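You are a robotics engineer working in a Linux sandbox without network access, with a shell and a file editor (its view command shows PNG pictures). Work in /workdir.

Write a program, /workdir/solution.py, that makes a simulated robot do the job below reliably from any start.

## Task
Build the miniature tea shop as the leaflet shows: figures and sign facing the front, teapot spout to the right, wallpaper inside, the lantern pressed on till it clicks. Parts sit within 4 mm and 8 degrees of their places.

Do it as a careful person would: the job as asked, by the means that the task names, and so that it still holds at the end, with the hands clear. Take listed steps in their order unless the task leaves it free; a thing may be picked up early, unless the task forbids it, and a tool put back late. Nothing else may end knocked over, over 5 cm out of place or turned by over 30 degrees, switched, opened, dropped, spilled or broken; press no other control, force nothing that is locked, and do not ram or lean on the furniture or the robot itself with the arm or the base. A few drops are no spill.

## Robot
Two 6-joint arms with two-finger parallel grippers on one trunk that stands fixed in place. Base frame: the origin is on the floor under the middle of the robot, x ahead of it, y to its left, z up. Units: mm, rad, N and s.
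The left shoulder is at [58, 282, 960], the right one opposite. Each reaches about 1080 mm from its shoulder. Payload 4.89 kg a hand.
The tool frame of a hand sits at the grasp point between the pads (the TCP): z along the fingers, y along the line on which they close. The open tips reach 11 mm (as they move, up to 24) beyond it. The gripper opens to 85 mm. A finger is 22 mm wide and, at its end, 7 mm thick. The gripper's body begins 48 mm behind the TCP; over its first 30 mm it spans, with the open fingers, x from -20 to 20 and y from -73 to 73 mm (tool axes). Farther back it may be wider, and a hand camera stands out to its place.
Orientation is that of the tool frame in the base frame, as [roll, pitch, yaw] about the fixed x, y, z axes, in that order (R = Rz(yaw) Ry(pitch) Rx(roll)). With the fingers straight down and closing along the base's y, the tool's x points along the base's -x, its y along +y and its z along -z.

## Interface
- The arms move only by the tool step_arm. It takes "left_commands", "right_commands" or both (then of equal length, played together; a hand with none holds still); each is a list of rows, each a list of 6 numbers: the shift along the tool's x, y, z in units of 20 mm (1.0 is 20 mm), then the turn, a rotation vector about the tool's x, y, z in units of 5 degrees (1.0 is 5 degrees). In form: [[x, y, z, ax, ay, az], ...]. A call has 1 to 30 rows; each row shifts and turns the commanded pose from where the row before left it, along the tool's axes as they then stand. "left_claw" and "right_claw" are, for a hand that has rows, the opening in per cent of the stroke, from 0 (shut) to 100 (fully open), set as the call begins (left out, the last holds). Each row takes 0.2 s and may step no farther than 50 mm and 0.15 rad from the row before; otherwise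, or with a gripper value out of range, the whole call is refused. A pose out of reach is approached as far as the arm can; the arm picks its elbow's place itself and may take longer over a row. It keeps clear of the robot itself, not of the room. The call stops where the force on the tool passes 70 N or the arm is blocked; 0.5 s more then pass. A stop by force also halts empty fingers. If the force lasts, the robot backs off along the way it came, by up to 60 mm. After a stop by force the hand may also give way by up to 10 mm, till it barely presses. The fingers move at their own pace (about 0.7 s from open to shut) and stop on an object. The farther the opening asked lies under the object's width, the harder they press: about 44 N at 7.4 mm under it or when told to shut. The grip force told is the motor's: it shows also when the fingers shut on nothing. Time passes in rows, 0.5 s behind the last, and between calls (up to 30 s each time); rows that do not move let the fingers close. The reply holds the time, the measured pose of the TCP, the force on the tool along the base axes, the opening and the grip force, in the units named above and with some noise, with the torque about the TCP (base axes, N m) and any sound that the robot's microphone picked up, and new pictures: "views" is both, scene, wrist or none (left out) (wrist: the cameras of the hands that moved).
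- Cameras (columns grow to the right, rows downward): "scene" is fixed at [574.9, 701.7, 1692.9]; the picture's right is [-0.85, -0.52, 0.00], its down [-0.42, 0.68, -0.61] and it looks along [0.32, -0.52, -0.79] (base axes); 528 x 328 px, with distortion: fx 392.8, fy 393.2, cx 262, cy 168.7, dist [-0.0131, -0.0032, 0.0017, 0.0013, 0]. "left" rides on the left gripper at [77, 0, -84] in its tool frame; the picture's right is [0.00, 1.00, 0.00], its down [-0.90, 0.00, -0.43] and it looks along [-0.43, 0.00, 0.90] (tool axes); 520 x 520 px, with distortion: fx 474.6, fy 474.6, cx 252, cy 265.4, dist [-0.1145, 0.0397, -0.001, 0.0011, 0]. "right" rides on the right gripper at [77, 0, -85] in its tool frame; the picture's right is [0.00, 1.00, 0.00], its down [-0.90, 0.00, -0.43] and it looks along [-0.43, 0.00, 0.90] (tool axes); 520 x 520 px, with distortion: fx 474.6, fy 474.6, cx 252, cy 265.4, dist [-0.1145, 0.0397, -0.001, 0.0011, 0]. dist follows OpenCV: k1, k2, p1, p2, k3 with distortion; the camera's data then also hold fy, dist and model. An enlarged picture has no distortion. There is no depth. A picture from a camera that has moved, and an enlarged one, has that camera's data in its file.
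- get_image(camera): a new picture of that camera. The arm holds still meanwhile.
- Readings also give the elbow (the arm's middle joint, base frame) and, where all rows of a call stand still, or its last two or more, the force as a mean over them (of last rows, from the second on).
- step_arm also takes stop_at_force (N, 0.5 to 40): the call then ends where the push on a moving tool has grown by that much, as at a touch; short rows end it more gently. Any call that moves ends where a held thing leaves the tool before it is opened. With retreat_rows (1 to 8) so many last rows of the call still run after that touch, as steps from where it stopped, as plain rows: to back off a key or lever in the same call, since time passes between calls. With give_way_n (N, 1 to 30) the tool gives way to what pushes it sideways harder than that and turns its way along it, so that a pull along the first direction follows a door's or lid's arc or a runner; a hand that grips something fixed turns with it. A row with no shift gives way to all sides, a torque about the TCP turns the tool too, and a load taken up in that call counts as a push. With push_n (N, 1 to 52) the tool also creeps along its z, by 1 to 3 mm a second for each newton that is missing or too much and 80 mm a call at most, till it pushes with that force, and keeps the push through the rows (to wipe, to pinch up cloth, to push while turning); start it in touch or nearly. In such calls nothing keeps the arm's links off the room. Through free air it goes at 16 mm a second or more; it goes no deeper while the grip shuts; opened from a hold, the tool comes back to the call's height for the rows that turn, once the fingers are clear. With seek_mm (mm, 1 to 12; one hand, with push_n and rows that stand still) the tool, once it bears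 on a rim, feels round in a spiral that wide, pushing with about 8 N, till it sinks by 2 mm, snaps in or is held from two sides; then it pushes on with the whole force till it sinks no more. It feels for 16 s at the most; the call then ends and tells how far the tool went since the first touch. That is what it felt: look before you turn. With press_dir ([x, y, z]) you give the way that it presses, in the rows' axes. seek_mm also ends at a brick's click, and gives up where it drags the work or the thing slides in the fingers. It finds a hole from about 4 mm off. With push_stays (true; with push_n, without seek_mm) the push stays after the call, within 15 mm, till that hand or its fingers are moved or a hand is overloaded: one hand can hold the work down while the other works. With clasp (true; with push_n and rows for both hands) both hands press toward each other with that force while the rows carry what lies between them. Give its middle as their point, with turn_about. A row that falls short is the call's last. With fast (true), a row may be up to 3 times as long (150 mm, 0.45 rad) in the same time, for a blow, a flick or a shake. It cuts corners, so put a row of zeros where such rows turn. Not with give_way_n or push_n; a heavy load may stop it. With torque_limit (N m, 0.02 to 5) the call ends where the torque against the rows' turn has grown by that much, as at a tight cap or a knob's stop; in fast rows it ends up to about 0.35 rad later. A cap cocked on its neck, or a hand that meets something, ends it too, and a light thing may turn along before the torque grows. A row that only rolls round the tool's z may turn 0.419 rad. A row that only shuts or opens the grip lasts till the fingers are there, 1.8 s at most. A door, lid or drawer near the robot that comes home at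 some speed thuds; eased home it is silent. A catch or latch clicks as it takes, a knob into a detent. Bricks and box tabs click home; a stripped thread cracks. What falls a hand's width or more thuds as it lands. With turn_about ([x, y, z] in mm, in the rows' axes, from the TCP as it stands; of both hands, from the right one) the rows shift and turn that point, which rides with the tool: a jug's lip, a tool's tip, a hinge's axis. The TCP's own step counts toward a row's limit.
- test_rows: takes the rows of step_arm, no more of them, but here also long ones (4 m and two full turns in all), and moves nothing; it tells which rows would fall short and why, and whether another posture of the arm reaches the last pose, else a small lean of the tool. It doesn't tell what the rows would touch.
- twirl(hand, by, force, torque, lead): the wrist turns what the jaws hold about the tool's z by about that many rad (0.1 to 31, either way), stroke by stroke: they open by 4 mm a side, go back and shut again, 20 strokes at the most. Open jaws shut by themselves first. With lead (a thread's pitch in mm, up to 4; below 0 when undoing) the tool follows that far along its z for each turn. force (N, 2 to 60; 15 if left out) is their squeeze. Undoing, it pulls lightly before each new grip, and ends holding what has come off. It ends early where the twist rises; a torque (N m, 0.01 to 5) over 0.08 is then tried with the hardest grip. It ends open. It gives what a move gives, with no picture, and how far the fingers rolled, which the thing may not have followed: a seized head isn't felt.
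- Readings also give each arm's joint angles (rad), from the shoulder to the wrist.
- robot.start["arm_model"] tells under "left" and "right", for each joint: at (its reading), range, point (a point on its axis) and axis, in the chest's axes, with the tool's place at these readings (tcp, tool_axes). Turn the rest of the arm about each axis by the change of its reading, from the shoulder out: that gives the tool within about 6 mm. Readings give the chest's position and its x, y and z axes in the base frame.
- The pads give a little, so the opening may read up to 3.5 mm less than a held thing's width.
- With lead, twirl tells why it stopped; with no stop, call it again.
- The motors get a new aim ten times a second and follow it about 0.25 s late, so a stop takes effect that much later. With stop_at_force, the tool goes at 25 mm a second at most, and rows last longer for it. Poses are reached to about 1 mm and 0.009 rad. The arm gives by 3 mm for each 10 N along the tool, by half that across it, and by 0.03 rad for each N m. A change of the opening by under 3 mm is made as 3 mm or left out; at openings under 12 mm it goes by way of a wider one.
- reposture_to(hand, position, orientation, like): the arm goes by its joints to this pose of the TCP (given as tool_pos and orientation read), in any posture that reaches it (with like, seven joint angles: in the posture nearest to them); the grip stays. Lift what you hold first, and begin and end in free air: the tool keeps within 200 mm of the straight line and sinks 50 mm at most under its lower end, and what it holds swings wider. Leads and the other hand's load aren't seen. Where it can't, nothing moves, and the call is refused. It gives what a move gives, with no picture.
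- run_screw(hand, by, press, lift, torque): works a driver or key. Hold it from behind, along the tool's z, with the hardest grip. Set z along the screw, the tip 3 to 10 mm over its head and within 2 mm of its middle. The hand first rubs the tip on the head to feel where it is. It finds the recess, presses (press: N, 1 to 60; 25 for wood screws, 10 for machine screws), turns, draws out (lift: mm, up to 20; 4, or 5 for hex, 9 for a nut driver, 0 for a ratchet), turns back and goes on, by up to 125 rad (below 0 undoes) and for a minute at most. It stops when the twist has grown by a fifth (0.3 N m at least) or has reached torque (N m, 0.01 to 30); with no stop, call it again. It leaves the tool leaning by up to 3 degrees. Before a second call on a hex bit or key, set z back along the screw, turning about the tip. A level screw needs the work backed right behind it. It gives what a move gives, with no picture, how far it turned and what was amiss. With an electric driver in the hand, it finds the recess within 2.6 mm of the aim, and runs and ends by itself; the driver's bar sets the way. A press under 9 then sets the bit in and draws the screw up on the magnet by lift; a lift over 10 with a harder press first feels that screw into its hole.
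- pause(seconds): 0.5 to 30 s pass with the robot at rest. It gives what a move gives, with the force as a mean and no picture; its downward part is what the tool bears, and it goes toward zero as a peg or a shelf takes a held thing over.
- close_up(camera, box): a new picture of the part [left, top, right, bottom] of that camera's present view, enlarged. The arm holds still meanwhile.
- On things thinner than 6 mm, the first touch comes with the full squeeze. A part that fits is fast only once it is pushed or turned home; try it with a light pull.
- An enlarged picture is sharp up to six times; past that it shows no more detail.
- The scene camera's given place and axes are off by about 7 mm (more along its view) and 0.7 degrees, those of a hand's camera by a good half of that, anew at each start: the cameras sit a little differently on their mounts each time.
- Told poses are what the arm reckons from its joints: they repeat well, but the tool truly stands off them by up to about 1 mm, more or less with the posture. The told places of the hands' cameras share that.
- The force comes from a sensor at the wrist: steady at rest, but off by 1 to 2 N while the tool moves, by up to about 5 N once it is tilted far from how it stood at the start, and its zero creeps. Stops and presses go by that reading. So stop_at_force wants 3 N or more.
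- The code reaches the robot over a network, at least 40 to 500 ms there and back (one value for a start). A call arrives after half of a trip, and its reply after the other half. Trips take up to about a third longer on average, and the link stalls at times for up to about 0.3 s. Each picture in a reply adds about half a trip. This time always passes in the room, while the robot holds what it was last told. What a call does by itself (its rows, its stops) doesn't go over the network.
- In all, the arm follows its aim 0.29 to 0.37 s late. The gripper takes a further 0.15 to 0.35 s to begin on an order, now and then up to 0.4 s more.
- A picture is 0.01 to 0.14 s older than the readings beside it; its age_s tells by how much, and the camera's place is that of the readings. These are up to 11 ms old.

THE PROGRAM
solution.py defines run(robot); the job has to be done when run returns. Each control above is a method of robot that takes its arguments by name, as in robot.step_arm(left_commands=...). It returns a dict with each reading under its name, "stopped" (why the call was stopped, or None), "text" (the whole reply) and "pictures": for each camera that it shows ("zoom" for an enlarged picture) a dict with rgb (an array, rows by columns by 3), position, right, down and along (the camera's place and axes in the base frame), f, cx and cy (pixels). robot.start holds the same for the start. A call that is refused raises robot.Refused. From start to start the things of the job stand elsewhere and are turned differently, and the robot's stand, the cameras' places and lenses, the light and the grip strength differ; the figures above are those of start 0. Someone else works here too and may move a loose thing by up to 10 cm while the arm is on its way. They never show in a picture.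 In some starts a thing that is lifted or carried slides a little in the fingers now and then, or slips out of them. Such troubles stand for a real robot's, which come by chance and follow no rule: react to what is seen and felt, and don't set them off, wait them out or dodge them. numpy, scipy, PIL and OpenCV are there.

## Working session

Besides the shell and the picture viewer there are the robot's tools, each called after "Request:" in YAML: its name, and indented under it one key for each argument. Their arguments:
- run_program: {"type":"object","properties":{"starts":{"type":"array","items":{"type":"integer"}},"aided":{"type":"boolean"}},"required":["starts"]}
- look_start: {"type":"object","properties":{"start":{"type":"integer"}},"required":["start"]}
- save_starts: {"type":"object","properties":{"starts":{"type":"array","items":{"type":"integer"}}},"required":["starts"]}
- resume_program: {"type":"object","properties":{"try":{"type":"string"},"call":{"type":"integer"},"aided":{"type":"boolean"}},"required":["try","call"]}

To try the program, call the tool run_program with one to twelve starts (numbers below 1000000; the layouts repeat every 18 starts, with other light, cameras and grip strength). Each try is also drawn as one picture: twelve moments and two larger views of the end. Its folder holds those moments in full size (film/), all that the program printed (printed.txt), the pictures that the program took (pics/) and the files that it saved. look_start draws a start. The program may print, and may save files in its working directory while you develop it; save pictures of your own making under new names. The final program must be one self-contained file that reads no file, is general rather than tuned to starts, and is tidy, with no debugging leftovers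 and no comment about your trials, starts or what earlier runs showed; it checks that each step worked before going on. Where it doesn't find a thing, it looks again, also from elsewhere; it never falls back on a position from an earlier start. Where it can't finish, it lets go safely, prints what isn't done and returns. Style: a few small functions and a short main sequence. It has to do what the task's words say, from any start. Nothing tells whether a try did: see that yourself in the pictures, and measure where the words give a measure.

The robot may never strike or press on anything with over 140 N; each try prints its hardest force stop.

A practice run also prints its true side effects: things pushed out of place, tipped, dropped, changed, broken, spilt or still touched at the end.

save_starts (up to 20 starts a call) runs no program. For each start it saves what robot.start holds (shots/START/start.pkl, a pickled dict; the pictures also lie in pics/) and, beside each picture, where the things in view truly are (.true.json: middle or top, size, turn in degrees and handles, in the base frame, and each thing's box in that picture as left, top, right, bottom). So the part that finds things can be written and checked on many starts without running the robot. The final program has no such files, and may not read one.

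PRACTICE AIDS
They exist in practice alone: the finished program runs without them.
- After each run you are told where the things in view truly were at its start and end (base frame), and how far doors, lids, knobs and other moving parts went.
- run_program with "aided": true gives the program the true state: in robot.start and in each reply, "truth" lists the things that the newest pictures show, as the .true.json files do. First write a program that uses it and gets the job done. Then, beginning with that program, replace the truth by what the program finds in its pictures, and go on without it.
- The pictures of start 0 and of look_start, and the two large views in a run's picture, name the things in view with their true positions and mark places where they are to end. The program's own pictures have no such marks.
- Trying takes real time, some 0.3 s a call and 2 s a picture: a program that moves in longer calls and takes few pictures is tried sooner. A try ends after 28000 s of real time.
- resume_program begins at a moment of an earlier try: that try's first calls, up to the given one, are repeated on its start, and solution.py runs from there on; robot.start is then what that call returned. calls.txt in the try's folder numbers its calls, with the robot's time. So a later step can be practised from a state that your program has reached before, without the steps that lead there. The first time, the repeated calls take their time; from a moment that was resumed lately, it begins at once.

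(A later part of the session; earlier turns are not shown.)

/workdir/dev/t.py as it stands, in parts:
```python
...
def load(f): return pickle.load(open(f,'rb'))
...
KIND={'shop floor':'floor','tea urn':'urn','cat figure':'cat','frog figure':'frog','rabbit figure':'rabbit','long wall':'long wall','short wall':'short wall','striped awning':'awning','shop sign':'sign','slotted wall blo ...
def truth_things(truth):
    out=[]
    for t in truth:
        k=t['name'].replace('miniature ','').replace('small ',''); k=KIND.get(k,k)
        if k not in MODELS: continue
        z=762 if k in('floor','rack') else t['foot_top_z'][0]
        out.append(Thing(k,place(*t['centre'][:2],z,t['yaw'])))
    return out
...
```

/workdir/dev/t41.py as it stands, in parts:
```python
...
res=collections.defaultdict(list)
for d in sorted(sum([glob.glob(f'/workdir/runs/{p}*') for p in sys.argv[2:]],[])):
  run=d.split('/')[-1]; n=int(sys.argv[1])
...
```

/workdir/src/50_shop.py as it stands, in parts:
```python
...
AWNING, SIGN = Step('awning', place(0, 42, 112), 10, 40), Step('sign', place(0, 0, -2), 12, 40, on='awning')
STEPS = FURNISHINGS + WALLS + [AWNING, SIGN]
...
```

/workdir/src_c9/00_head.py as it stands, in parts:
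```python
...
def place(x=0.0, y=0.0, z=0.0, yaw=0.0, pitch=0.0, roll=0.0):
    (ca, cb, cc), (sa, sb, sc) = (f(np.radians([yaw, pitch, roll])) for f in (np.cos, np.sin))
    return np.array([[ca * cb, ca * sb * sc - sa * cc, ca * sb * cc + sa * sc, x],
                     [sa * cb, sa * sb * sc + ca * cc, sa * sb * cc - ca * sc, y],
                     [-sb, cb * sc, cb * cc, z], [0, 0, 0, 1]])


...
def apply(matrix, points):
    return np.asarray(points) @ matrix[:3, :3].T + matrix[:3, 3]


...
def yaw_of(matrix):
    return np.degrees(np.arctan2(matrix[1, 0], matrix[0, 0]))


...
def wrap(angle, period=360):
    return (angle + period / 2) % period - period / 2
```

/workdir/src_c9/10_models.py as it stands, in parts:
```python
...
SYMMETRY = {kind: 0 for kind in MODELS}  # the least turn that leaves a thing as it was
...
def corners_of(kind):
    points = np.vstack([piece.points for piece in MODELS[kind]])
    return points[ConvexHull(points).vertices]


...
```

Request:
run_program:
  starts: [127,128,129,130,131,132,134,135,136,137,141,142]
  aided: true

```text
start 127: the program ran to its end; ended at 1903 s after 744 calls; force stops 0; side effects: none; picture: runs/028_start127/film.png
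truly, at the start (base frame, mm): miniature shop floor middle [864.0, -40.0, 755.0], turned -87.0 degrees; miniature dresser middle [978.0, -270.0, 776.0], turned -6.0 degrees; miniature counter middle [789.0, -408.0, 760.0], turned 88.0 degrees; miniature tea urn middle [669.0, -155.0, 767.0], turned 8.0 degrees; miniature teapot middle [830.0, -254.0, 753.0], turned -104.0 degrees; miniature cake middle [730.0, -289.0, 749.0], turned -94.0 degrees; miniature table middle [985.0, -381.0, 758.0], turned 101.0 degrees; miniature stool middle [903.0, -330.0, 753.0], turned -38.0 degrees; miniature stool middle [883.0, -530.0, 753.0], turned -144.0 degrees; miniature plant pot middle [765.0, -228.0, 760.0], turned 98.0 degrees; miniature bush middle [717.0, 52.0, 762.0], turned 6.0 degrees; miniature lamp post middle [914.0, -221.0, 777.0], turned 27.0 degrees; small cat figure middle [664.0, -228.0, 769.0], turned -72.0 degrees; small frog figure middle [668.0, -296.0, 768.0], turned -100.0 degrees; small rabbit figure middle [673.0, -411.0, 775.0], turned -68.0 degrees; long miniature wall middle [1029.0, 269.0, 813.0], turned -86.0 degrees
truly, at the end (base frame, mm): miniature shop floor middle [754.0, -40.0, 755.0], turned -87.0 degrees; miniature counter middle [760.0, -40.0, 782.0], turned -87.0 degrees; miniature teapot middle [758.0, -2.0, 806.0], turned -87.0 degrees; miniature cake middle [763.0, -78.0, 802.0], turned 180.0 degrees; miniature table middle [691.0, 18.0, 780.0], turned -131.0 degrees; miniature stool middle [694.0, -28.0, 775.0], turned -126.0 degrees; miniature stool middle [688.0, 64.0, 775.0], turned 130.0 degrees; miniature plant pot middle [693.0, -96.0, 782.0], turned 11.0 degrees; miniature bush middle [693.0, -96.0, 815.0], turned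 -81.0 degrees; miniature lamp post middle [697.0, -156.0, 799.0], turned -60.0 degrees; small cat figure middle [806.0, -38.0, 791.0], turned -87.0 degrees; small frog figure middle [688.0, 64.0, 808.0], turned -89.0 degrees; small rabbit figure middle [694.0, -28.0, 815.0], turned -88.0 degrees; long miniature wall middle [836.0, -37.0, 811.0], turned -87.0 degrees; short miniature wall middle [790.0, 88.0, 816.0], turned 3.0 degrees; short miniature wall middle [803.0, -164.0, 816.0], turned -177.0 degrees

start 128: the program ran to its end; ended at 2131 s after 765 calls; force stops 0; side effects: none; picture: runs/028_start128/film.png
truly, at the start (base frame, mm): miniature shop floor middle [820.0, 47.0, 755.0], turned -30.0 degrees; miniature dresser middle [664.0, -407.0, 776.0], turned 6.0 degrees; miniature counter middle [995.0, -298.0, 760.0], turned 78.0 degrees; miniature tea urn middle [903.0, -366.0, 767.0], turned 113.0 degrees; miniature teapot middle [926.0, -166.0, 753.0], turned -65.0 degrees; miniature cake middle [827.0, -453.0, 749.0], turned -62.0 degrees; miniature table middle [857.0, -157.0, 758.0], turned -60.0 degrees; miniature stool middle [818.0, -312.0, 753.0], turned -89.0 degrees; miniature stool middle [836.0, -239.0, 753.0], turned -71.0 degrees; miniature plant pot middle [756.0, -203.0, 760.0], turned -114.0 degrees; miniature bush middle [919.0, -296.0, 762.0], turned 67.0 degrees; miniature lamp post middle [758.0, -421.0, 777.0], turned 115.0 degrees; small cat figure middle [658.0, -149.0, 769.0], turned 58.0 degrees; small frog figure middle [674.0, -264.0, 768.0], turned -92.0 degrees; small rabbit figure middle [676.0, -345.0, 775.0], turned -133.0 degrees; long miniature wall middle [984.0, 417.0, 813.0],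 turned -80.0 degrees
truly, at the end (base frame, mm): miniature shop floor middle [792.0, 82.0, 755.0], turned -1.0 degrees; miniature dresser middle [715.0, 138.0, 798.0], turned -1.0 degrees; miniature counter middle [792.0, 87.0, 782.0], turned 179.0 degrees; miniature tea urn middle [873.0, 135.0, 789.0], turned -137.0 degrees; miniature teapot middle [754.0, 88.0, 806.0], turned -2.0 degrees; miniature cake middle [831.0, 87.0, 802.0], turned 111.0 degrees; miniature table middle [730.0, 23.0, 780.0], turned -60.0 degrees; miniature stool middle [683.0, 24.0, 775.0], turned -90.0 degrees; miniature plant pot middle [843.0, 17.0, 782.0], turned 20.0 degrees; miniature bush middle [844.0, 17.0, 815.0], turned 125.0 degrees; miniature lamp post middle [903.0, 16.0, 799.0], turned -73.0 degrees; small cat figure middle [793.0, 134.0, 791.0], turned -2.0 degrees; small frog figure middle [684.0, 24.0, 808.0], turned -2.0 degrees; small rabbit figure middle [776.0, 22.0, 815.0], turned -2.0 degrees; long miniature wall middle [794.0, 164.0, 811.0], turned -1.0 degrees; short miniature wall middle [667.0, 126.0, 816.0], turned 89.0 degrees
Mishap: the fingers did not close on the floor.

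start 129: the program ran to its end; ended at 1957 s after 753 calls; force stops 0; side effects: none; picture: runs/028_start129/film.png
truly, at the start (base frame, mm): miniature shop floor middle [897.0, 149.0, 755.0], turned -91.0 degrees; miniature dresser middle [1085.0, -312.0, 776.0], turned -65.0 degrees; miniature counter middle [808.0, -151.0, 760.0], turned -119.0 degrees; miniature tea urn middle [700.0, 90.0, 767.0], turned -45.0 degrees; miniature teapot middle [875.0, -49.0, 753.0], turned -79.0 degrees; miniature cake middle [968.0, -187.0, 749.0], turned 153.0 degrees; miniature table middle [965.0, -77.0, 758.0], turned 126.0 degrees; miniature stool middle [671.0, 155.0, 753.0], turned 160.0 degrees; miniature stool middle [760.0, 114.0, 753.0], turned -140.0 degrees; miniature plant pot middle [821.0, -37.0, 760.0], turned -5.0 degrees; miniature bush middle [678.0, 29.0, 762.0], turned -93.0 degrees; miniature lamp post middle [936.0, -327.0, 777.0], turned -9.0 degrees; small cat figure middle [671.0, -47.0, 769.0], turned -55.0 degrees; small frog figure middle [674.0, -148.0, 768.0], turned -88.0 degrees; small rabbit figure middle [759.0, -309.0, 775.0], turned -119.0 degrees; long miniature wall middle [986.0, 473.0, 813.0], turned -92.0 degrees
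truly, at the end (base frame, mm): miniature shop floor middle [828.0, 133.0, 755.0], turned -91.0 degrees; miniature dresser middle [884.0, 210.0, 798.0], turned -91.0 degrees; miniature counter middle [835.0, 133.0, 782.0], turned -91.0 degrees; miniature tea urn middle [881.0, 52.0, 789.0], turned 44.0 degrees; miniature teapot middle [835.0, 171.0, 806.0], turned -91.0 degrees; miniature cake middle [834.0, 95.0, 802.0], turned 143.0 degrees; miniature table middle [769.0, 196.0, 780.0], turned -175.0 degrees; miniature stool middle [770.0, 242.0, 775.0], turned 69.0 degrees; miniature stool middle [768.0, 150.0, 775.0], turned 129.0 degrees; miniature plant pot middle [763.0, 82.0, 782.0], turned -150.0 degrees; miniature bush middle [764.0, 82.0, 815.0], turned 176.0 degrees; miniature lamp post middle [763.0, 22.0, 799.0], turned -102.0 degrees; small cat figure middle [880.0, 132.0, 791.0], turned -91.0 degrees; small frog figure middle [770.0, 242.0, 808.0], turned -92.0 degrees; small rabbit figure middle [768.0, 150.0, 815.0], turned -92.0 degrees; long miniature wall middle [910.0, 132.0, 811.0], turned -91.0 degrees

start 130: the program ran to its end; ended at 2653 s after 930 calls; force stops 0; side effects: none; picture: runs/028_start130/film.png
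truly, at the start (base frame, mm): miniature shop floor middle [890.0, 60.0, 755.0], turned -87.0 degrees; miniature dresser middle [796.0, -271.0, 776.0], turned -94.0 degrees; miniature counter middle [1044.0, -175.0, 760.0], turned -98.0 degrees; miniature tea urn middle [725.0, 49.0, 767.0], turned 76.0 degrees; miniature teapot middle [869.0, -145.0, 753.0], turned -8.0 degrees; miniature cake middle [1034.0, 42.0, 749.0], turned -46.0 degrees; miniature table middle [739.0, -20.0, 758.0], turned 124.0 degrees; miniature stool middle [937.0, -154.0, 753.0], turned 16.0 degrees; miniature stool middle [784.0, -386.0, 753.0], turned -39.0 degrees; miniature plant pot middle [750.0, -94.0, 760.0], turned -86.0 degrees; miniature bush middle [659.0, -184.0, 762.0], turned -44.0 degrees; miniature lamp post middle [987.0, -342.0, 777.0], turned -163.0 degrees; small cat figure middle [651.0, -88.0, 769.0], turned 3.0 degrees; small frog figure middle [805.0, -172.0, 768.0], turned 4.0 degrees; small rabbit figure middle [694.0, -287.0, 775.0], turned -113.0 degrees; long miniature wall middle [979.0, 402.0, 813.0], turned -101.0 degrees
truly, at the end (base frame, mm): miniature shop floor middle [721.0, 116.0, 755.0], turned -87.0 degrees; miniature dresser middle [772.0, 197.0, 798.0], turned -87.0 degrees; miniature counter middle [727.0, 116.0, 782.0], turned 94.0 degrees; miniature tea urn middle [780.0, 39.0, 789.0], turned -11.0 degrees; miniature teapot middle [724.0, 154.0, 806.0], turned -86.0 degrees; miniature cake middle [729.0, 78.0, 802.0], turned 82.0 degrees; miniature table middle [659.0, 175.0, 780.0], turned 38.0 degrees; miniature stool middle [661.0, 129.0, 775.0], turned 155.0 degrees; miniature stool middle [656.0, 221.0, 775.0], turned -127.0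 degrees; miniature plant pot middle [660.0, 61.0, 782.0], turned -172.0 degrees; miniature bush middle [660.0, 61.0, 815.0], turned -132.0 degrees; miniature lamp post middle [664.0, 1.0, 799.0], turned -79.0 degrees; small cat figure middle [773.0, 119.0, 791.0], turned -86.0 degrees; small frog figure middle [655.0, 220.0, 808.0], turned -88.0 degrees; small rabbit figure middle [661.0, 129.0, 815.0], turned -87.0 degrees; long miniature wall middle [803.0, 121.0, 811.0], turned -87.0 degrees
Mishap: something is in the way to the counter.
Mishap: the bush is not where it was.
Mishap: out of place: teapot.

start 131: the program ran to its end; ended at 2399 s after 836 calls; force stops 0; side effects: none; picture: runs/028_start131/film.png
truly, at the start (base frame, mm): miniature shop floor middle [919.0, 31.0, 755.0], turned -90.0 degrees; miniature dresser middle [988.0, -189.0, 776.0], turned 27.0 degrees; miniature counter middle [691.0, -52.0, 760.0], turned 155.0 degrees; miniature tea urn middle [876.0, -477.0, 767.0], turned -15.0 degrees; miniature teapot middle [884.0, -171.0, 753.0], turned 8.0 degrees; miniature cake middle [793.0, -108.0, 749.0], turned -90.0 degrees; miniature table middle [754.0, 122.0, 758.0], turned -38.0 degrees; miniature stool middle [776.0, -198.0, 753.0], turned 170.0 degrees; miniature stool middle [940.0, -243.0, 753.0], turned 101.0 degrees; miniature plant pot middle [825.0, -200.0, 760.0], turned -85.0 degrees; miniature bush middle [938.0, -300.0, 762.0], turned -14.0 degrees; miniature lamp post middle [721.0, -353.0, 777.0], turned 121.0 degrees; small cat figure middle [671.0, -144.0, 769.0], turned 164.0 degrees; small frog figure middle [663.0, -207.0, 768.0], turned 128.0 degrees; small rabbit figure middle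 [652.0, -297.0, 775.0], turned -89.0 degrees; long miniature wall middle [969.0, 406.0, 813.0], turned -78.0 degrees
truly, at the end (base frame, mm): miniature shop floor middle [743.0, 47.0, 755.0], turned -89.0 degrees; miniature counter middle [749.0, 47.0, 782.0], turned -89.0 degrees; miniature teapot middle [748.0, 85.0, 806.0], turned -89.0 degrees; miniature cake middle [750.0, 8.0, 802.0], turned -179.0 degrees; miniature table middle [682.0, 108.0, 780.0], turned -173.0 degrees; miniature stool middle [683.0, 62.0, 775.0], turned 81.0 degrees; miniature stool middle [682.0, 154.0, 775.0], turned -103.0 degrees; miniature plant pot middle [680.0, -6.0, 782.0], turned -174.0 degrees; miniature bush middle [680.0, -6.0, 815.0], turned -103.0 degrees; miniature lamp post middle [680.0, -66.0, 799.0], turned 32.0 degrees; small frog figure middle [682.0, 154.0, 808.0], turned -91.0 degrees; small rabbit figure middle [683.0, 62.0, 815.0], turned -90.0 degrees; long miniature wall middle [825.0, 48.0, 811.0], turned -89.0 degrees; short miniature wall middle [784.0, 173.0, 816.0], turned 1.0 degrees; short miniature wall middle [786.0, -79.0, 816.0], turned -179.0 degrees; striped awning middle [785.0, 47.0, 879.0], turned 91.0 degrees
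Mishap: the fingers did not close on the table.

start 132: the program ran to its end; ended at 2156 s after 810 calls; force stops 0; side effects: none; picture: runs/028_start132/film.png
truly, at the start (base frame, mm): miniature shop floor middle [856.0, 49.0, 755.0], turned -156.0 degrees; miniature dresser middle [802.0, -354.0, 776.0], turned -93.0 degrees; miniature counter middle [1017.0, -221.0, 760.0], turned 109.0 degrees; miniature tea urn middle [846.0, -133.0, 767.0], turned -97.0 degrees; miniature teapot middle [932.0, -228.0, 753.0], turned -74.0 degrees; miniature cake middle [720.0, -439.0, 749.0], turned -146.0 degrees; miniature table middle [936.0, -319.0, 758.0], turned -78.0 degrees; miniature stool middle [835.0, -212.0, 753.0], turned 156.0 degrees; miniature stool middle [881.0, -350.0, 753.0], turned 174.0 degrees; miniature plant pot middle [655.0, -49.0, 760.0], turned -94.0 degrees; miniature bush middle [663.0, -363.0, 762.0], turned -85.0 degrees; miniature lamp post middle [1025.0, -319.0, 777.0], turned -37.0 degrees; small cat figure middle [661.0, -139.0, 769.0], turned -89.0 degrees; small frog figure middle [678.0, -258.0, 768.0], turned -75.0 degrees; small rabbit figure middle [776.0, -228.0, 775.0], turned -72.0 degrees; long miniature wall middle [1048.0, 400.0, 813.0], turned -70.0 degrees
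truly, at the end (base frame, mm): miniature shop floor middle [795.0, 60.0, 755.0], turned -172.0 degrees; miniature dresser middle [879.0, 16.0, 798.0], turned -172.0 degrees; miniature counter middle [796.0, 54.0, 782.0], turned -172.0 degrees; miniature tea urn middle [723.0, -5.0, 789.0], turned 121.0 degrees; miniature teapot middle [834.0, 59.0, 806.0], turned -173.0 degrees; miniature cake middle [758.0, 48.0, 802.0], turned 42.0 degrees; miniature table middle [848.0, 128.0, 780.0], turned 49.0 degrees; miniature stool middle [802.0, 121.0, 775.0], turned -17.0 degrees; miniature stool middle [894.0, 134.0, 775.0], turned -37.0 degrees; miniature plant pot middle [735.0, 116.0, 782.0], turned 94.0 degrees; miniature bush middle [735.0, 116.0, 815.0], turned 103.0 degrees; miniature lamp post middle [676.0, 108.0, 799.0], turned -43.0 degrees; small cat figure middle [802.0, 9.0, 791.0], turned -172.0 degrees; small frog figure middle [894.0, 133.0, 808.0], turned -174.0 degrees; small rabbit figure middle [802.0, 121.0, 815.0], turned -173.0 degrees; long miniature wall middle [806.0, -21.0, 811.0], turned -172.0 degrees

start 134: the program ran to its end; ended at 2248 s after 758 calls; force stops 0; side effects: none; picture: runs/028_start134/film.png
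truly, at the start (base frame, mm): miniature shop floor middle [883.0, 47.0, 755.0], turned -88.0 degrees; miniature dresser middle [891.0, -352.0, 776.0], turned -160.0 degrees; miniature counter middle [849.0, -467.0, 760.0], turned -56.0 degrees; miniature tea urn middle [857.0, -161.0, 767.0], turned -23.0 degrees; miniature teapot middle [888.0, -232.0, 753.0], turned -80.0 degrees; miniature cake middle [1023.0, -88.0, 749.0], turned 79.0 degrees; miniature table middle [984.0, -161.0, 758.0], turned 86.0 degrees; miniature stool middle [718.0, -222.0, 753.0], turned -167.0 degrees; miniature stool middle [774.0, -268.0, 753.0], turned -16.0 degrees; miniature plant pot middle [794.0, -183.0, 760.0], turned -9.0 degrees; miniature bush middle [1011.0, -248.0, 762.0], turned 141.0 degrees; miniature lamp post middle [734.0, -27.0, 777.0], turned -98.0 degrees; small cat figure middle [668.0, -104.0, 769.0], turned -76.0 degrees; small frog figure middle [658.0, -189.0, 768.0], turned -116.0 degrees; small rabbit figure middle [756.0, -388.0, 775.0], turned -67.0 degrees; long miniature wall middle [995.0, 374.0, 813.0], turned -95.0 degrees
truly, at the end (base frame, mm): miniature shop floor middle [752.0, 78.0, 755.0], turned -85.0 degrees; miniature counter middle [758.0, 79.0, 782.0], turned 95.0 degrees; miniature tea urn middle [813.0, 3.0, 789.0], turned -108.0 degrees; miniature teapot middle [755.0, 117.0, 806.0], turned -85.0 degrees; miniature cake middle [762.0, 41.0, 802.0], turned 144.0 degrees; miniature table middle [687.0, 135.0, 780.0], turned -169.0 degrees; miniature stool middle [692.0, 90.0, 775.0], turned 92.0 degrees; miniature stool middle [684.0, 181.0, 775.0], turned -101.0 degrees; miniature plant pot middle [693.0, 21.0, 782.0], turned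 -95.0 degrees; miniature bush middle [694.0, 21.0, 815.0], turned -144.0 degrees; miniature lamp post middle [698.0, -38.0, 799.0], turned 176.0 degrees; small cat figure middle [804.0, 83.0, 791.0], turned -85.0 degrees; small frog figure middle [684.0, 181.0, 808.0], turned -86.0 degrees; small rabbit figure middle [692.0, 90.0, 815.0], turned -86.0 degrees; long miniature wall middle [834.0, 85.0, 811.0], turned -85.0 degrees; short miniature wall middle [784.0, 208.0, 816.0], turned 5.0 degrees
Mishap: the fingers did not close on the floor.

start 135: the program ran to its end; ended at 2075 s after 819 calls; force stops 0; side effects: none; picture: runs/028_start135/film.png
truly, at the start (base frame, mm): miniature shop floor middle [889.0, -6.0, 755.0], turned -91.0 degrees; miniature dresser middle [830.0, -489.0, 776.0], turned 76.0 degrees; miniature counter middle [739.0, -524.0, 760.0], turned -79.0 degrees; miniature tea urn middle [674.0, -129.0, 767.0], turned 170.0 degrees; miniature teapot middle [877.0, -269.0, 753.0], turned -81.0 degrees; miniature cake middle [980.0, -302.0, 749.0], turned -17.0 degrees; miniature table middle [733.0, 26.0, 758.0], turned 125.0 degrees; miniature stool middle [904.0, -213.0, 753.0], turned 67.0 degrees; miniature stool middle [743.0, -411.0, 753.0], turned -160.0 degrees; miniature plant pot middle [755.0, -209.0, 760.0], turned -87.0 degrees; miniature bush middle [666.0, -38.0, 762.0], turned -20.0 degrees; miniature lamp post middle [892.0, -344.0, 777.0], turned -158.0 degrees; small cat figure middle [801.0, -305.0, 769.0], turned -79.0 degrees; small frog figure middle [680.0, -306.0, 768.0], turned -79.0 degrees; small rabbit figure middle [665.0, -374.0, 775.0], turned -80.0 degrees; long miniature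 wall middle [1003.0, 312.0, 813.0], turned -91.0 degrees
truly, at the end (base frame, mm): miniature shop floor middle [762.0, 8.0, 755.0], turned -91.0 degrees; miniature counter middle [768.0, 7.0, 782.0], turned 89.0 degrees; miniature teapot middle [769.0, 45.0, 806.0], turned -91.0 degrees; miniature cake middle [767.0, -31.0, 802.0], turned 107.0 degrees; miniature table middle [702.0, 70.0, 780.0], turned 35.0 degrees; miniature stool middle [702.0, 24.0, 775.0], turned -23.0 degrees; miniature stool middle [703.0, 116.0, 775.0], turned 110.0 degrees; miniature plant pot middle [697.0, -44.0, 782.0], turned -177.0 degrees; miniature bush middle [697.0, -44.0, 815.0], turned -109.0 degrees; miniature lamp post middle [697.0, -104.0, 799.0], turned 111.0 degrees; small frog figure middle [703.0, 116.0, 808.0], turned -92.0 degrees; small rabbit figure middle [702.0, 24.0, 815.0], turned -91.0 degrees; long miniature wall middle [844.0, 6.0, 811.0], turned -91.0 degrees; short miniature wall middle [805.0, 133.0, 816.0], turned -1.0 degrees; short miniature wall middle [802.0, -119.0, 816.0], turned 179.0 degrees; striped awning middle [804.0, 7.0, 879.0], turned -91.0 degrees

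start 136: the program ran to its end; ended at 2626 s after 859 calls; force stops 0; side effects: none; picture: runs/028_start136/film.png
truly, at the start (base frame, mm): miniature shop floor middle [794.0, 64.0, 755.0], turned -177.0 degrees; miniature dresser middle [761.0, -87.0, 776.0], turned 177.0 degrees; miniature counter middle [895.0, -119.0, 760.0], turned -179.0 degrees; miniature tea urn middle [805.0, -194.0, 767.0], turned 122.0 degrees; miniature teapot middle [875.0, -261.0, 753.0], turned -85.0 degrees; miniature cake middle [805.0, -432.0, 749.0], turned -82.0 degrees; miniature table middle [989.0, -278.0, 758.0], turned 21.0 degrees; miniature stool middle [983.0, -358.0, 753.0], turned 173.0 degrees; miniature stool middle [673.0, -395.0, 753.0], turned 132.0 degrees; miniature plant pot middle [689.0, -95.0, 760.0], turned -121.0 degrees; miniature bush middle [952.0, -195.0, 762.0], turned -113.0 degrees; miniature lamp post middle [819.0, -313.0, 777.0], turned 89.0 degrees; small cat figure middle [682.0, -157.0, 769.0], turned -91.0 degrees; small frog figure middle [708.0, -222.0, 768.0], turned -70.0 degrees; small rabbit figure middle [663.0, -339.0, 775.0], turned -102.0 degrees; long miniature wall middle [1024.0, 376.0, 813.0], turned -86.0 degrees
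truly, at the end (base frame, mm): miniature shop floor middle [795.0, 64.0, 755.0], turned -177.0 degrees; miniature dresser middle [875.0, 13.0, 798.0], turned -177.0 degrees; miniature counter middle [795.0, 58.0, 782.0], turned -177.0 degrees; miniature tea urn middle [718.0, 5.0, 789.0], turned -55.0 degrees; miniature teapot middle [833.0, 60.0, 806.0], turned -177.0 degrees; miniature cake middle [757.0, 57.0, 802.0], turned 100.0 degrees; miniature table middle [853.0, 126.0, 780.0], turned 104.0 degrees; miniature stool middle [900.0, 129.0, 775.0], turned 140.0 degrees; miniature bush middle [740.0, 124.0, 815.0], turned -74.0 degrees; miniature lamp post middle [680.0, 122.0, 799.0], turned -88.0 degrees; small cat figure middle [797.0, 12.0, 791.0], turned -175.0 degrees; small frog figure middle [900.0, 129.0, 808.0], turned -179.0 degrees; small rabbit figure middle [808.0, 124.0, 815.0], turned -178.0 degrees; long miniature wall middle [799.0, -20.0, 811.0], turned -177.0 degrees; short miniature wall middle [1010.0, 37.0, 744.0], turned -94.0 degrees; short miniature wall middle [884.0, 302.0, 818.0], turned -85.0 degrees
Mishap: the left hand was stopped on its way (stopped in row 8 (left hand): the held thing left the tool; the commanded pose is now the measured one).
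Mishap: there is no way to get at the short wall.
Mishap: there is no way to get at the short wall.
Mishap: there is no way to get at the short wall.
Mishap: there is no way to get at the short wall.
Mishap: there is no way to get at the short wall.
Mishap: there is no way to get at the short wall.
Mishap: there is no way to get at the short wall.
Stopped: there is no way to get at the short wall. Not fitted: awning, short wall, short wall, sign.

start 137: the program ran to its end; ended at 1978 s after 710 calls; force stops 0; side effects: none; picture: runs/028_start137/film.png
truly, at the start (base frame, mm): miniature shop floor middle [915.0, 126.0, 755.0], turned -91.0 degrees; miniature dresser middle [886.0, -257.0, 776.0], turned 19.0 degrees; miniature counter middle [996.0, -96.0, 760.0], turned 162.0 degrees; miniature tea urn middle [811.0, -228.0, 767.0], turned -90.0 degrees; miniature teapot middle [887.0, -76.0, 753.0], turned 112.0 degrees; miniature cake middle [975.0, -174.0, 749.0], turned -150.0 degrees; miniature table middle [908.0, -170.0, 758.0], turned 6.0 degrees; miniature stool middle [738.0, -257.0, 753.0], turned -95.0 degrees; miniature stool middle [749.0, 60.0, 753.0], turned -87.0 degrees; miniature plant pot middle [663.0, -20.0, 760.0], turned -71.0 degrees; miniature bush middle [1054.0, -208.0, 762.0], turned -67.0 degrees; miniature lamp post middle [815.0, -127.0, 777.0], turned 133.0 degrees; small cat figure middle [670.0, 84.0, 769.0], turned 127.0 degrees; small frog figure middle [655.0, -150.0, 768.0], turned -89.0 degrees; small rabbit figure middle [737.0, -109.0, 775.0], turned -107.0 degrees; long miniature wall middle [902.0, 485.0, 813.0], turned -107.0 degrees
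truly, at the end (base frame, mm): miniature shop floor middle [796.0, 96.0, 755.0], turned -91.0 degrees; miniature counter middle [803.0, 95.0, 782.0], turned -91.0 degrees; miniature teapot middle [803.0, 133.0, 806.0], turned -90.0 degrees; miniature cake middle [803.0, 58.0, 802.0], turned -85.0 degrees; miniature table middle [738.0, 159.0, 780.0], turned 170.0 degrees; miniature stool middle [738.0, 205.0, 775.0], turned 174.0 degrees; miniature stool middle [737.0, 113.0, 775.0], turned -178.0 degrees; miniature plant pot middle [732.0, 45.0, 782.0], turned -162.0 degrees; miniature bush middle [732.0, 45.0, 815.0], turned 2.0 degrees; miniature lamp post middle [732.0, -15.0, 799.0], turned 43.0 degrees; small frog figure middle [739.0, 204.0, 808.0], turned -92.0 degrees; small rabbit figure middle [737.0, 113.0, 815.0], turned -92.0 degrees; long miniature wall middle [879.0, 95.0, 811.0], turned -91.0 degrees; short miniature wall middle [840.0, 221.0, 816.0], turned -1.0 degrees; short miniature wall middle [837.0, -31.0, 816.0], turned 179.0 degrees; striped awning middle [838.0, 95.0, 879.0], turned -91.0 degrees
Mishap: the stool is not where it was.

start 141: the program ran to its end; ended at 1913 s after 740 calls; force stops 0; side effects: none; picture: runs/028_start141/film.png
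truly, at the start (base frame, mm): miniature shop floor middle [876.0, 155.0, 755.0], turned -89.0 degrees; miniature dresser middle [1000.0, -32.0, 776.0], turned -148.0 degrees; miniature counter middle [983.0, -134.0, 760.0], turned 1.0 degrees; miniature tea urn middle [1067.0, 250.0, 767.0], turned 123.0 degrees; miniature teapot middle [837.0, -153.0, 753.0], turned -102.0 degrees; miniature cake middle [983.0, -226.0, 749.0], turned -135.0 degrees; miniature table middle [805.0, -282.0, 758.0], turned -125.0 degrees; miniature stool middle [1038.0, -242.0, 753.0], turned -55.0 degrees; miniature stool middle [672.0, 100.0, 753.0], turned 92.0 degrees; miniature plant pot middle [848.0, -68.0, 760.0], turned -83.0 degrees; miniature bush middle [775.0, -91.0, 762.0], turned 67.0 degrees; miniature lamp post middle [874.0, -283.0, 777.0], turned 4.0 degrees; small cat figure middle [697.0, 17.0, 769.0], turned -91.0 degrees; small frog figure middle [664.0, -45.0, 768.0], turned -65.0 degrees; small rabbit figure middle [674.0, -233.0, 775.0], turned -86.0 degrees; long miniature wall middle [933.0, 522.0, 813.0], turned -78.0 degrees
truly, at the end (base frame, mm): miniature shop floor middle [805.0, 113.0, 755.0], turned -75.0 degrees; miniature dresser middle [838.0, 202.0, 798.0], turned -75.0 degrees; miniature counter middle [811.0, 114.0, 782.0], turned 105.0 degrees; miniature tea urn middle [879.0, 50.0, 789.0], turned 2.0 degrees; miniature teapot middle [800.0, 150.0, 806.0], turned -74.0 degrees; miniature cake middle [821.0, 77.0, 802.0], turned -180.0 degrees; miniature table middle [731.0, 156.0, 780.0], turned 160.0 degrees; miniature stool middle [720.0, 201.0, 775.0], turned 31.0 degrees; miniature stool middle [744.0, 113.0, 775.0], turned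 16.0 degrees; miniature plant pot middle [757.0, 45.0, 782.0], turned -150.0 degrees; miniature bush middle [757.0, 45.0, 815.0], turned -32.0 degrees; miniature lamp post middle [773.0, -12.0, 799.0], turned -70.0 degrees; small cat figure middle [856.0, 126.0, 791.0], turned -75.0 degrees; small frog figure middle [720.0, 201.0, 808.0], turned -76.0 degrees; small rabbit figure middle [744.0, 113.0, 815.0], turned -75.0 degrees; long miniature wall middle [885.0, 134.0, 811.0], turned -75.0 degrees

start 142: the program ran to its end; ended at 2489 s after 874 calls; force stops 0; side effects: none; picture: runs/028_start142/film.png
truly, at the start (base frame, mm): miniature shop floor middle [858.0, 55.0, 755.0], turned -29.0 degrees; miniature dresser middle [765.0, -415.0, 776.0], turned -15.0 degrees; miniature counter middle [983.0, -269.0, 760.0], turned -89.0 degrees; miniature tea urn middle [633.0, -47.0, 767.0], turned -43.0 degrees; miniature teapot middle [912.0, -226.0, 753.0], turned 64.0 degrees; miniature cake middle [981.0, -387.0, 749.0], turned 69.0 degrees; miniature table middle [995.0, -143.0, 758.0], turned 18.0 degrees; miniature stool middle [896.0, -403.0, 753.0], turned -135.0 degrees; miniature stool middle [786.0, -328.0, 753.0], turned -78.0 degrees; miniature plant pot middle [841.0, -154.0, 760.0], turned -116.0 degrees; miniature bush middle [867.0, -486.0, 762.0], turned 17.0 degrees; miniature lamp post middle [845.0, -315.0, 777.0], turned 59.0 degrees; small cat figure middle [744.0, -223.0, 769.0], turned -62.0 degrees; small frog figure middle [681.0, -141.0, 768.0], turned 111.0 degrees; small rabbit figure middle [688.0, -292.0, 775.0], turned -79.0 degrees; long miniature wall middle [959.0, 371.0, 813.0], turned -87.0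 degrees
truly, at the end (base frame, mm): miniature shop floor middle [769.0, 100.0, 755.0], turned -1.0 degrees; miniature dresser middle [692.0, 156.0, 798.0], turned -1.0 degrees; miniature counter middle [770.0, 107.0, 782.0], turned -1.0 degrees; miniature tea urn middle [850.0, 154.0, 789.0], turned -45.0 degrees; miniature teapot middle [732.0, 107.0, 806.0], turned -1.0 degrees; miniature cake middle [808.0, 105.0, 802.0], turned 103.0 degrees; miniature table middle [707.0, 41.0, 780.0], turned 173.0 degrees; miniature stool middle [661.0, 42.0, 775.0], turned -139.0 degrees; miniature stool middle [752.0, 40.0, 775.0], turned -79.0 degrees; miniature plant pot middle [820.0, 35.0, 782.0], turned -116.0 degrees; miniature bush middle [820.0, 36.0, 815.0], turned 16.0 degrees; miniature lamp post middle [880.0, 34.0, 799.0], turned -87.0 degrees; small cat figure middle [770.0, 152.0, 791.0], turned 1.0 degrees; small frog figure middle [661.0, 41.0, 808.0], turned -3.0 degrees; small rabbit figure middle [753.0, 40.0, 815.0], turned -1.0 degrees; long miniature wall middle [771.0, 182.0, 811.0], turned -1.0 degrees
Mishap: the left hand was stopped on its way (stopped in row 11 (left hand): the held thing left the tool; the commanded pose is now the measured one).
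Mishap: out of place: short wall.
```

```bash
cd /workdir; ls runs/028_start127 | grep -v "^v[0-9]\|^ck_"; cat > dev/ev.py <<'E'
from t import *
# ev.py RUN... : last known truth of every part against its seat
for d in sorted(sum([glob.glob(f'/workdir/runs/{p}*') for p in sys.argv[1:]],[])):
    T={}
    for f in sorted(glob.glob(d+'/v*.pkl'))[-12:]:
        tr=load(f)['truth'] or []; ks={}
        for t in tr:
            k=t['name'].replace('miniature ','').replace('small ',''); ks.setdefault(KIND.get(k,k),[]).append(t)
        for k,v in ks.items(): T[k]=v+T.get(k,[]) if k in('stool','short wall') else v
    fl=place(*T['floor'][0]['centre'][:2],762,T['floor'][0]['yaw']); o=[]; w=[0,0,0]
    for st in STEPS:
        at=fl@(AWNING.seat if st.on=='awning' else np.eye(4))@st.seat; p=apply(at,corners_of(st.kind)); m=(p.min(0)+p.max(0))/2
        if st.kind not in T: o.append(st.kind+'?'); continue
        t=min(T[st.kind],key=lambda t:np.linalg.norm(m-t['centre'])); e=np.linalg.norm((m-t['centre'])[:2]); z=t['foot_top_z'][0]-at[2,3]; a=max(abs(wrap(t['yaw']-yaw_of(at),SYMMETRY[st.kind] or 1e-3)),t['tilt'])
        w=np.maximum(w,[e,abs(z),a])
        if e>2.6 or abs(z)>1.6 or a>4: o.append(f'{st.kind} {e:.1f} z{z:.0f} a{a:.0f}')
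    print(d.split('/')[-1],w.round(1),*o,sep='; ')
E
cd dev; python ev.py 028; python sum.py 028_start127 028_start128 028_start129 028_start130 028_start131 028_start132| cut -c1-150 | grep -v "take_stock$\|heard: snap"
```

```text
calls.txt
film
film.png
log.txt
pics
printed.txt
solution.py
028_start127; [2.2 0.  2. ]; lantern?; short wall?; short wall?; awning?; sign?
028_start128; [1.6 0.  1. ]; lantern?; short wall?; short wall?; awning?; sign?
028_start129; [1.4 0.  1. ]; lantern?; short wall?; short wall?; awning?; sign?
028_start130; [2.2 0.  1. ]; lantern?; short wall?; short wall?; awning?; sign?
028_start131; [1.7 0.  2. ]; lantern?; short wall?; short wall?; awning?; sign?
028_start132; [2. 0. 2.]; lantern?; short wall?; short wall?; awning?; sign?
028_start134; [3.1 0.  1. ]; rabbit 3.1 z0 a1; lantern?; short wall?; short wall?; awning?; sign?
028_start135; [1.6 0.  1. ]; lantern?; short wall?; short wall?; awning?; sign?
028_start136; [2.2 0.  2. ]; lantern?; short wall?; short wall?; awning?; sign?
028_start137; [2.1 0.  1. ]; lantern?; short wall?; short wall?; awning?; sign?
028_start141; [2.3 0.  1. ]; lantern?; short wall?; short wall?; awning?; sign?
028_start142; [1.6 0.  2. ]; lantern?; short wall?; short wall?; awning?; sign?
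== 028_start127
dresser: [185|514] inspect floor [-0 0.5 0.2 -0.1 -0 -0 ] 0.98 SLID [ 0.4 1 -3.2 1.4 -0 -0.1] [0.81] true [-0.4 0.5 0.9 0.2 1 ]
short wall: [605|1524] inspect floor [ 0.1 -0.4 0.2 0 -0 -0.3] 0.89 aside [-0.4 -0.6 -6.3 -0.1 0.3 -0.1] [0.83, 0.84] [0.73] true None
slide rack: [667|1693] way rack m0.82 [-4.4 -1.3 1.3] 3
slide rack: [667|1693] refit sign(906.7,261.6,750,-84.7) m0.28 d[ 3.1 1.4 -1.4]
sign: [704|1796] refit sign(905.9,262.1,750,-84.8) m0.20 d[-0.5 -0.7 -0.1]
sign: [718|1825] inspect awning [ 0.5 0 -0.8 0 -0 -0 ] 0.95 aside [ 0.8 -0.1 -13.5 0.1 -2.3 -0.1] [0.68, 0.7] [0.65] true None
sign: [744|1903] end; real 2358
== 028_start128
slide floor: [62|233] !! TROUBLE the fingers did not close on the floor
long wall: [588|1643] seek [-3.9, -2.5, -9.2] it sank and bears again, or
long wall: [588|1643] lowered long wall False [-1.5 -0.6 5.1 0.6 -1.2 -0.2]
long wall: [601|1676] seek [-0.6, -0.7, -14.2] it sank and bears again, or
awning: [725|2012] way awning m0.73 [-0.3 0.1 0.2] 2
sign: [765|2131] end; real 2553
== 028_start129
cat: [129|390] inspect floor [-0.1 0.3 -0.1 0.1 0 0 ] 0.98 SLID [ 0.1 0.7 -2.4 -0.4 -0.1 0.7] [0.7] true [0.5 0.2 1.6 0.3 0 ]
cat: [131|396] lowered cat True [-0.1 0.4 -2.3 0.2 -0.1 0 ]
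dresser: [185|543] inspect floor [ 0 0.2 -0.2 -0 -0 0 ] 0.98 SLID [ 0 0.9 -3.5 0.8 -0.1 0.1] [0.55] true [-0.8 -0.1 0.1 -0.5 1 ]
teapot: [280|784] inspect floor [-0.7 0.1 -0 0.1 -0 -0 ] 0.94 SLID [ 0.2 0.3 -1.1 -0.4 -2.3 -0.1] [0.87] true [-0 -0 1 0.9 0 ]
sign: [753|1957] end; real 2485
== 028_start130
cat: [145|447] inspect floor [ 0.1 -0.1 -0.3 -0 0 -0 ] 0.99 SLID [-0.1 0.2 -0.6 -0.2 -0 4.8] [0.62] true [0.9 0.6 0.9 1.1 0 ]
dresser: [166|506] way dresser m0.63 [ -0.6 -0.6 179.8] 3
counter: [209|632] !! TROUBLE something is in the way to the counter
counter: [237|730] fallen? counter m0.43 n957 [1043.7 -174.6 759.1] up [ 0 0.1 10 ] lean 0 true [ 0.3 -0.5 1 0.3 0 ] 4 19s
counter: [246|771] fallen? counter m0.44 n2305 [1043.6 -174.7 759.5] up [-0 -0 10] lean 0 true [ 0.4 -0.4 0.5 0.2 0 ] 8 24s
counter: [246|771] hunted counter(1043.7,-174.7,740,81.8) None
counter: [301|946] inspect floor [-0.2 0.7 -0 -0.1 0.1 -0.1] 0.96 SLID [ 0.8 -0.5 -1.6 -0.1 -2 0.1] [0.79] true [-0.6 -0.7 0.7 -0.1 2 ]
cake: [332|1020] inspect floor [ 0.2 0.1 -0.2 0 -0 0 ] 0.93 SLID [-0.2 0.4 -2 0.2 0.3 0 ] [0.83] true [-0.2 -0.5 -1.1 -0 0 ]
cake: [340|1033] refit cake(729.1,77.6,793,123.3) m0.20 d[-0.8 0.6 0 ]
table: [419|1219] refit table(658,178.4,762,-86.9) m0.34 d[-3.2 0.1 0 ]
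table: [419|1219] sits table False [-3.2 0.1 0 0 0 0 ]
bush: [566|1583] MOVED bush(658.4,-182.9,740,0) [30.6 76.9 0 0 0 ]
bush: [566|1583] refit bush(658.4,-182.9,740,0) m0.00 d[0 0 0] FAILED
bush: [566|1583] !! TROUBLE the bush is not where it was
bush: [583|1635] refit bush(658.4,-182.9,740,0) m0.00 d[0 0 0] FAILED
sign: [833|2323] refit sign(857.6,422.2,750,-99.5) m0.20 d[ 0.2 0.4 -0 ]
sign: [895|2499] fallen? teapot m0.21 n57 [723.8 154.3 806.4] up [-0 -0.3 10 ] lean 2 true [ 0.3 -0.3 -0.3 -0.1 0 ] 4 14s
sign: [904|2538] fallen? teapot m0.28 n288 [723.8 154.4 806.2] up [-0.1 0.3 10 ] lean 2 true [ 0.1 -0.4 -0.1 -0.3 0 ] 8 26s
sign: [904|2538] hunted teapot(724.2,155,793,-85.7) floor
teapot: [930|2653] end; real 3079
== 028_start131
slide floor: [109|368] !! TROUBLE the fingers did not close on the table
slide floor: [126|423] refit cat(670.5,-143.7,740,166.6) m0.66 d[ 0.1 -0 -4.4]
slide floor: [135|467] fallen? table m0.41 n341 [760.4 219.5 757.8] up [-0.1 0 10 ] lean 1 true [0.6 0.7 0.1 0 0 ] 4 10s
slide floor: [144|507] fallen? table m0.40 n868 [760.4 219.5 757.8] up [-0 0.1 10 ] lean 0 true [ 0.6 0.6 0.2 -0 0 ] 8 20s
slide floor: [144|507] hunted table(760.3,219.6,740,6.1) None
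cat: [202|690] inspect floor [ 0.2 -0 -0 0 0 0 ] 0.98 SLID [-0.6 0.7 -1.7 -0.5 -0 0.4] [0.66] true [0.4 0.1 0.9 0.2 1 ]
sign: [796|2290] refit sign(848.8,382.2,750,-77.5) m0.21 d[-0.1 0.1 -0.3]
sign: [836|2398] end; real 2801
== 028_start132
counter: [220|627] seek [0, -0.4, -6.8] it sank and bears again, or
stool: [308|852] inspect floor [ 0.5 -0.2 0.2 0 -0 -0 ] 0.97 SLID [-0.2 -1.2 -0.9 -3.2 1.1 -0 ] [0.62] true [-0.6 -1.3 1.2 0 1 ]
long wall: [638|1697] seek [-6.3, -3.7, -0.8]~ left {'push_n': 10, 'seek_
long wall: [645|1717] MOVED stool(891.7,143.1,762,150.5) [ 2.3 -9.1 -0.5 -0 0 ]
long wall: [645|1717] MOVED frog(891.7,143.1,780,-169.5) [ 2.7 -10.4 -0.3 -4.5 0 ]
long wall: [649|1728] refit floor(794.4,60.7,762,-172.1) m0.47 d[ 2.7 3.3 -2.6]
long wall: [649|1728] placed long wall true-meant [-5.4 -4.8 0 -2.5 0 ]
short wall: [667|1779] inspect floor [-0.9 1 0.4 0 0 -0 ] 0.68 aside [ 1.7 -0.5 -0.4 -0 -0.8 -0 ] [0.88, 0.5] [0.62] true None
short wall: [671|1790] seek [0.9, 0.7, -11.3] it sank and bears again, or
slide rack: [733|1953] refit sign(937.2,361.2,750,-70.1) m0.28 d[ 3 6 -0.3]
sign: [810|2156] end; real 2703
```

```bash
cd /workdir; for r in 128 134 131; do grep -B7 "did not close" runs/028_start$r/log.txt | grep -v "pic v" | tail -4| cut -c1-210; done; grep -B6 "in the way" runs/028_start130/log.txt | grep -v "pic v" | tail -4| cut -c1-210; grep -A3 "seize counter" runs/028_start130/log.txt | grep -v "pic v" | sed -n 5,8p | cut -c1-200; cd dev; python sum.py 028_start134 028_start135 028_start137 028_start141 028_start142| cut -c1-150 | grep -v "take_stock$\|heard: snap\|SLID\|refit sign"
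```

```text
[49|170]  seize floor(820.6,46.7,762.0,-30.0) Plan(0.0 left w8 yaw0 tilt0 x-0 ->(790.6,91.7,762.0,-2.0))
[53|218]     refit floor(819.6,45.6,762.0,-30.3) m0.71 d[-0.3 -1.5 -0.3]
[59|228]     ~ left {'left_claw': 0.0} pos [823.6, 50.9, 788.8] F [0.3, 0.1, 0.0] T [0.01, 0.06, -0.01] open 0.0 
[62|233]   !! TROUBLE the fingers did not close on the floor
[68|258]  seize floor(883.1,46.1,762.0,-88.0) Plan(0.1 left w8 yaw180 tilt-12 x-2 ->(743.1,76.1,762.0,-88.0))
[71|273]     refit floor(882.9,46.6,762.0,-88.1) m0.69 d[-0.5 -0.2 -0.1]
[77|285]     ~ left {'left_claw': 0.0} pos [889.2, 48.3, 790.7] F [0.9, -0.7, -0.8] T [0.07, 0.11, -0.02] open 0.0 
[80|291]   !! TROUBLE the fingers did not close on the floor
[97|336]  seize table(753.5,121.1,740.0,0.0) Plan(0.0 left w44 yaw0 tilt0 x-0 ->(766.4,242.4,740.0,0.0))
[100|351]     refit table(753.5,121.2,740.0,0.0) m0.65 d[-0.1  0.1  0. ]
[106|362]     ~ left {'left_claw': 0.0} pos [753.6, 121.3, 785.8] F [0.4, 0.4, -0.1] T [-0.09, 0.07, -0.03] open 0.0 
[109|368]   !! TROUBLE the fingers did not close on the table
[204|610]  seize counter(1043.2,-174.8,740.0,81.7) Plan(7.4 right w8 yaw120 tilt-28 x-40 ->(911.7,-323.0,740.0,81.7))
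[207|628]     refit counter(1043.7,-175.2,740.0,81.7) m0.80 d[-0.3 -0.6  0. ]
[209|632]     ~ right {'stop_at_force': 6} pos [1031.6, -216.0, 797.0] F [1.2, -0.1, 3.1] T [-0.02, 0.23, 0.04] open 20.4 stopped in row 9 (right hand): touch
[209|632]   !! TROUBLE something is in the way to the counter
[263|854]  seize counter(1043.5,-174.8,740.0,81.8) Plan(7.4 right w8 yaw120 tilt-28 x-40 ->(911.7,-323.0,740.0,81.8))
[266|871]     refit counter(1044.0,-175.0,740.0,81.8) m0.67 d[-0.1 -0.5 -0. ]
[269|877]     ~ right {'right_claw': 0.0} pos [1034.6, -214.4, 799.0] F [0.1, -0.2, 1.9] T [0.01, 0.13, 0.07] open 8.0 
--
== 028_start134
slide floor: [80|291] !! TROUBLE the fingers did not close on the floor
cake: [263|838] refit cake(762.1,40.9,793,64.7) m0.17 d[ 0.3 -0.5 -0 ]
table: [339|1051] seek [-1.6, -1.7, 0.1] it sank and bears again, or
sign: [758|2248] end; real 2674
== 028_start135
table: [373|968] refit table(702,73,762,-90.6) m0.31 d[-3 0.2 -0 ]
sign: [819|2075] end; real 2529
== 028_start137
slide floor: [52|216] MOVED stool(749.6,60.2,740,0) [32.4 81.8 -0.5 0 0 ]
slide floor: [52|216] refit stool(749.6,60.2,740,0) m0.00 d[0 0 0] FAILED
slide floor: [52|216] !! TROUBLE the stool is not where it was
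slide floor: [69|270] refit stool(749.6,60.2,740,0) m0.00 d[0 0 0] FAILED
teapot: [281|853] lowered teapot True [-0.1 -0.1 2.3 -0 0.2 0.1]
long wall: [560|1563] seek [-2.5, -0.8, -14.1] it sank and bears again, or
short wall: [588|1646] inspect floor [ 0.3 -0.4 0.1 0 -0 -0 ] 0.89 aside [-0.6 -0.4 -3.1 -0.1 0.5 -0.1] [0.84, 0.88] [0.71] true None
short wall: [594|1658] seek [0.4, 0.3, -11.4] it sank and bears again, or
short wall: [620|1731] inspect floor [ 0.3 -0.3 0.2 0 -0 0 ] 0.89 aside [-1.7 -0.6 -4.6 -0.1 1 0 ] [0.73, 0.76] [0.69] true None
sign: [710|1978] end; real 2444
== 028_start141
dresser: [170|502] way dresser m0.75 [ -2.3 -0.8 -179.5] 3
dresser: [196|563] way dresser m0.58 [ -0.4 1.4 179.4] 3
dresser: [196|563] placed dresser true-meant [ -1.3 0.8 -0.5 179.7 0 ]
counter: [249|697] seek [-0.8, 0.5, -6.8] it sank and bears again, or
table: [363|966] refit table(729.5,159.6,762,-74.9) m0.31 d[-2.6 -0.5 0 ]
long wall: [582|1499] inspect floor [ 0.1 -0.3 0.1 0.1 -0.1 -0.3] 0.89 aside [-2.2 -0.8 0.3 -0.1 0 -0.2] [0.83, 0.78] [0.7] true [ 0.8 1 -0.3 0.6 0 ]
short wall: [622|1615] seek [-0.1, 0.4, -0.9]~ left {'push_n': 10, 'seek_
sign: [740|1912] end; real 2437
== 028_start142
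long wall: [564|1506] seek [-0.6, -3, -14.3] it sank and bears again, or
short wall: [598|1611] seek [-3.5, -1.1, 0]~ left {'push_n': 10, 'seek_
short wall: [608|1638] way short wall m0.23 [-0.2 3.8 2.6] 3
awning: [675|1815] {} heard: thud | stopped in row 11 (left ha
awning: [679|1822] !! TROUBLE the left hand was stopped on its way (stopped in row 11 (left hand): the held thing left the tool; the commanded pose is
awning: [703|1902] fallen? awning m0.42 n2654 [729.1 323.4 756.9] up [-0.7 0.8 9.9] lean 6 true None 4 27s
awning: [712|1949] fallen? awning m0.41 n5320 [729 323.5 756.8] up [ 0.7 -0.8 9.9] lean 6 true None 8 50s
awning: [712|1949] hunted awning(729.6,323.5,751.7,52.6) None fallen
awning: [712|1949] rescue left w52 c0.4 y-127t-4r5>y-120t0r0 (710,350,740,60) up [0 0 1]
awning: [729|2018] lowered awning True [ 0.5 0 2.6 -0.1 -0.1 -0.1]
awning: [771|2153] fallen? short wall m0.36 n865 [642.1 144.1 815.9] up [-0 -0.4 10 ] lean 2 true None 4 16s
awning: [780|2196] fallen? short wall m0.34 n1939 [642.2 144.2 815.8] up [-0 -0.4 10 ] lean 2 true None 8 29s
awning: [780|2196] hunted short wall(645.1,144.1,748,89.1) floor
short wall: [797|2279] way short wall m0.27 [0.3 4.5 1.9] 3
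awning: [823|2349] seek [-3.3, -0.7, -5.3] it sank and bears again, or
sign: [874|2489] end; real 3068
```

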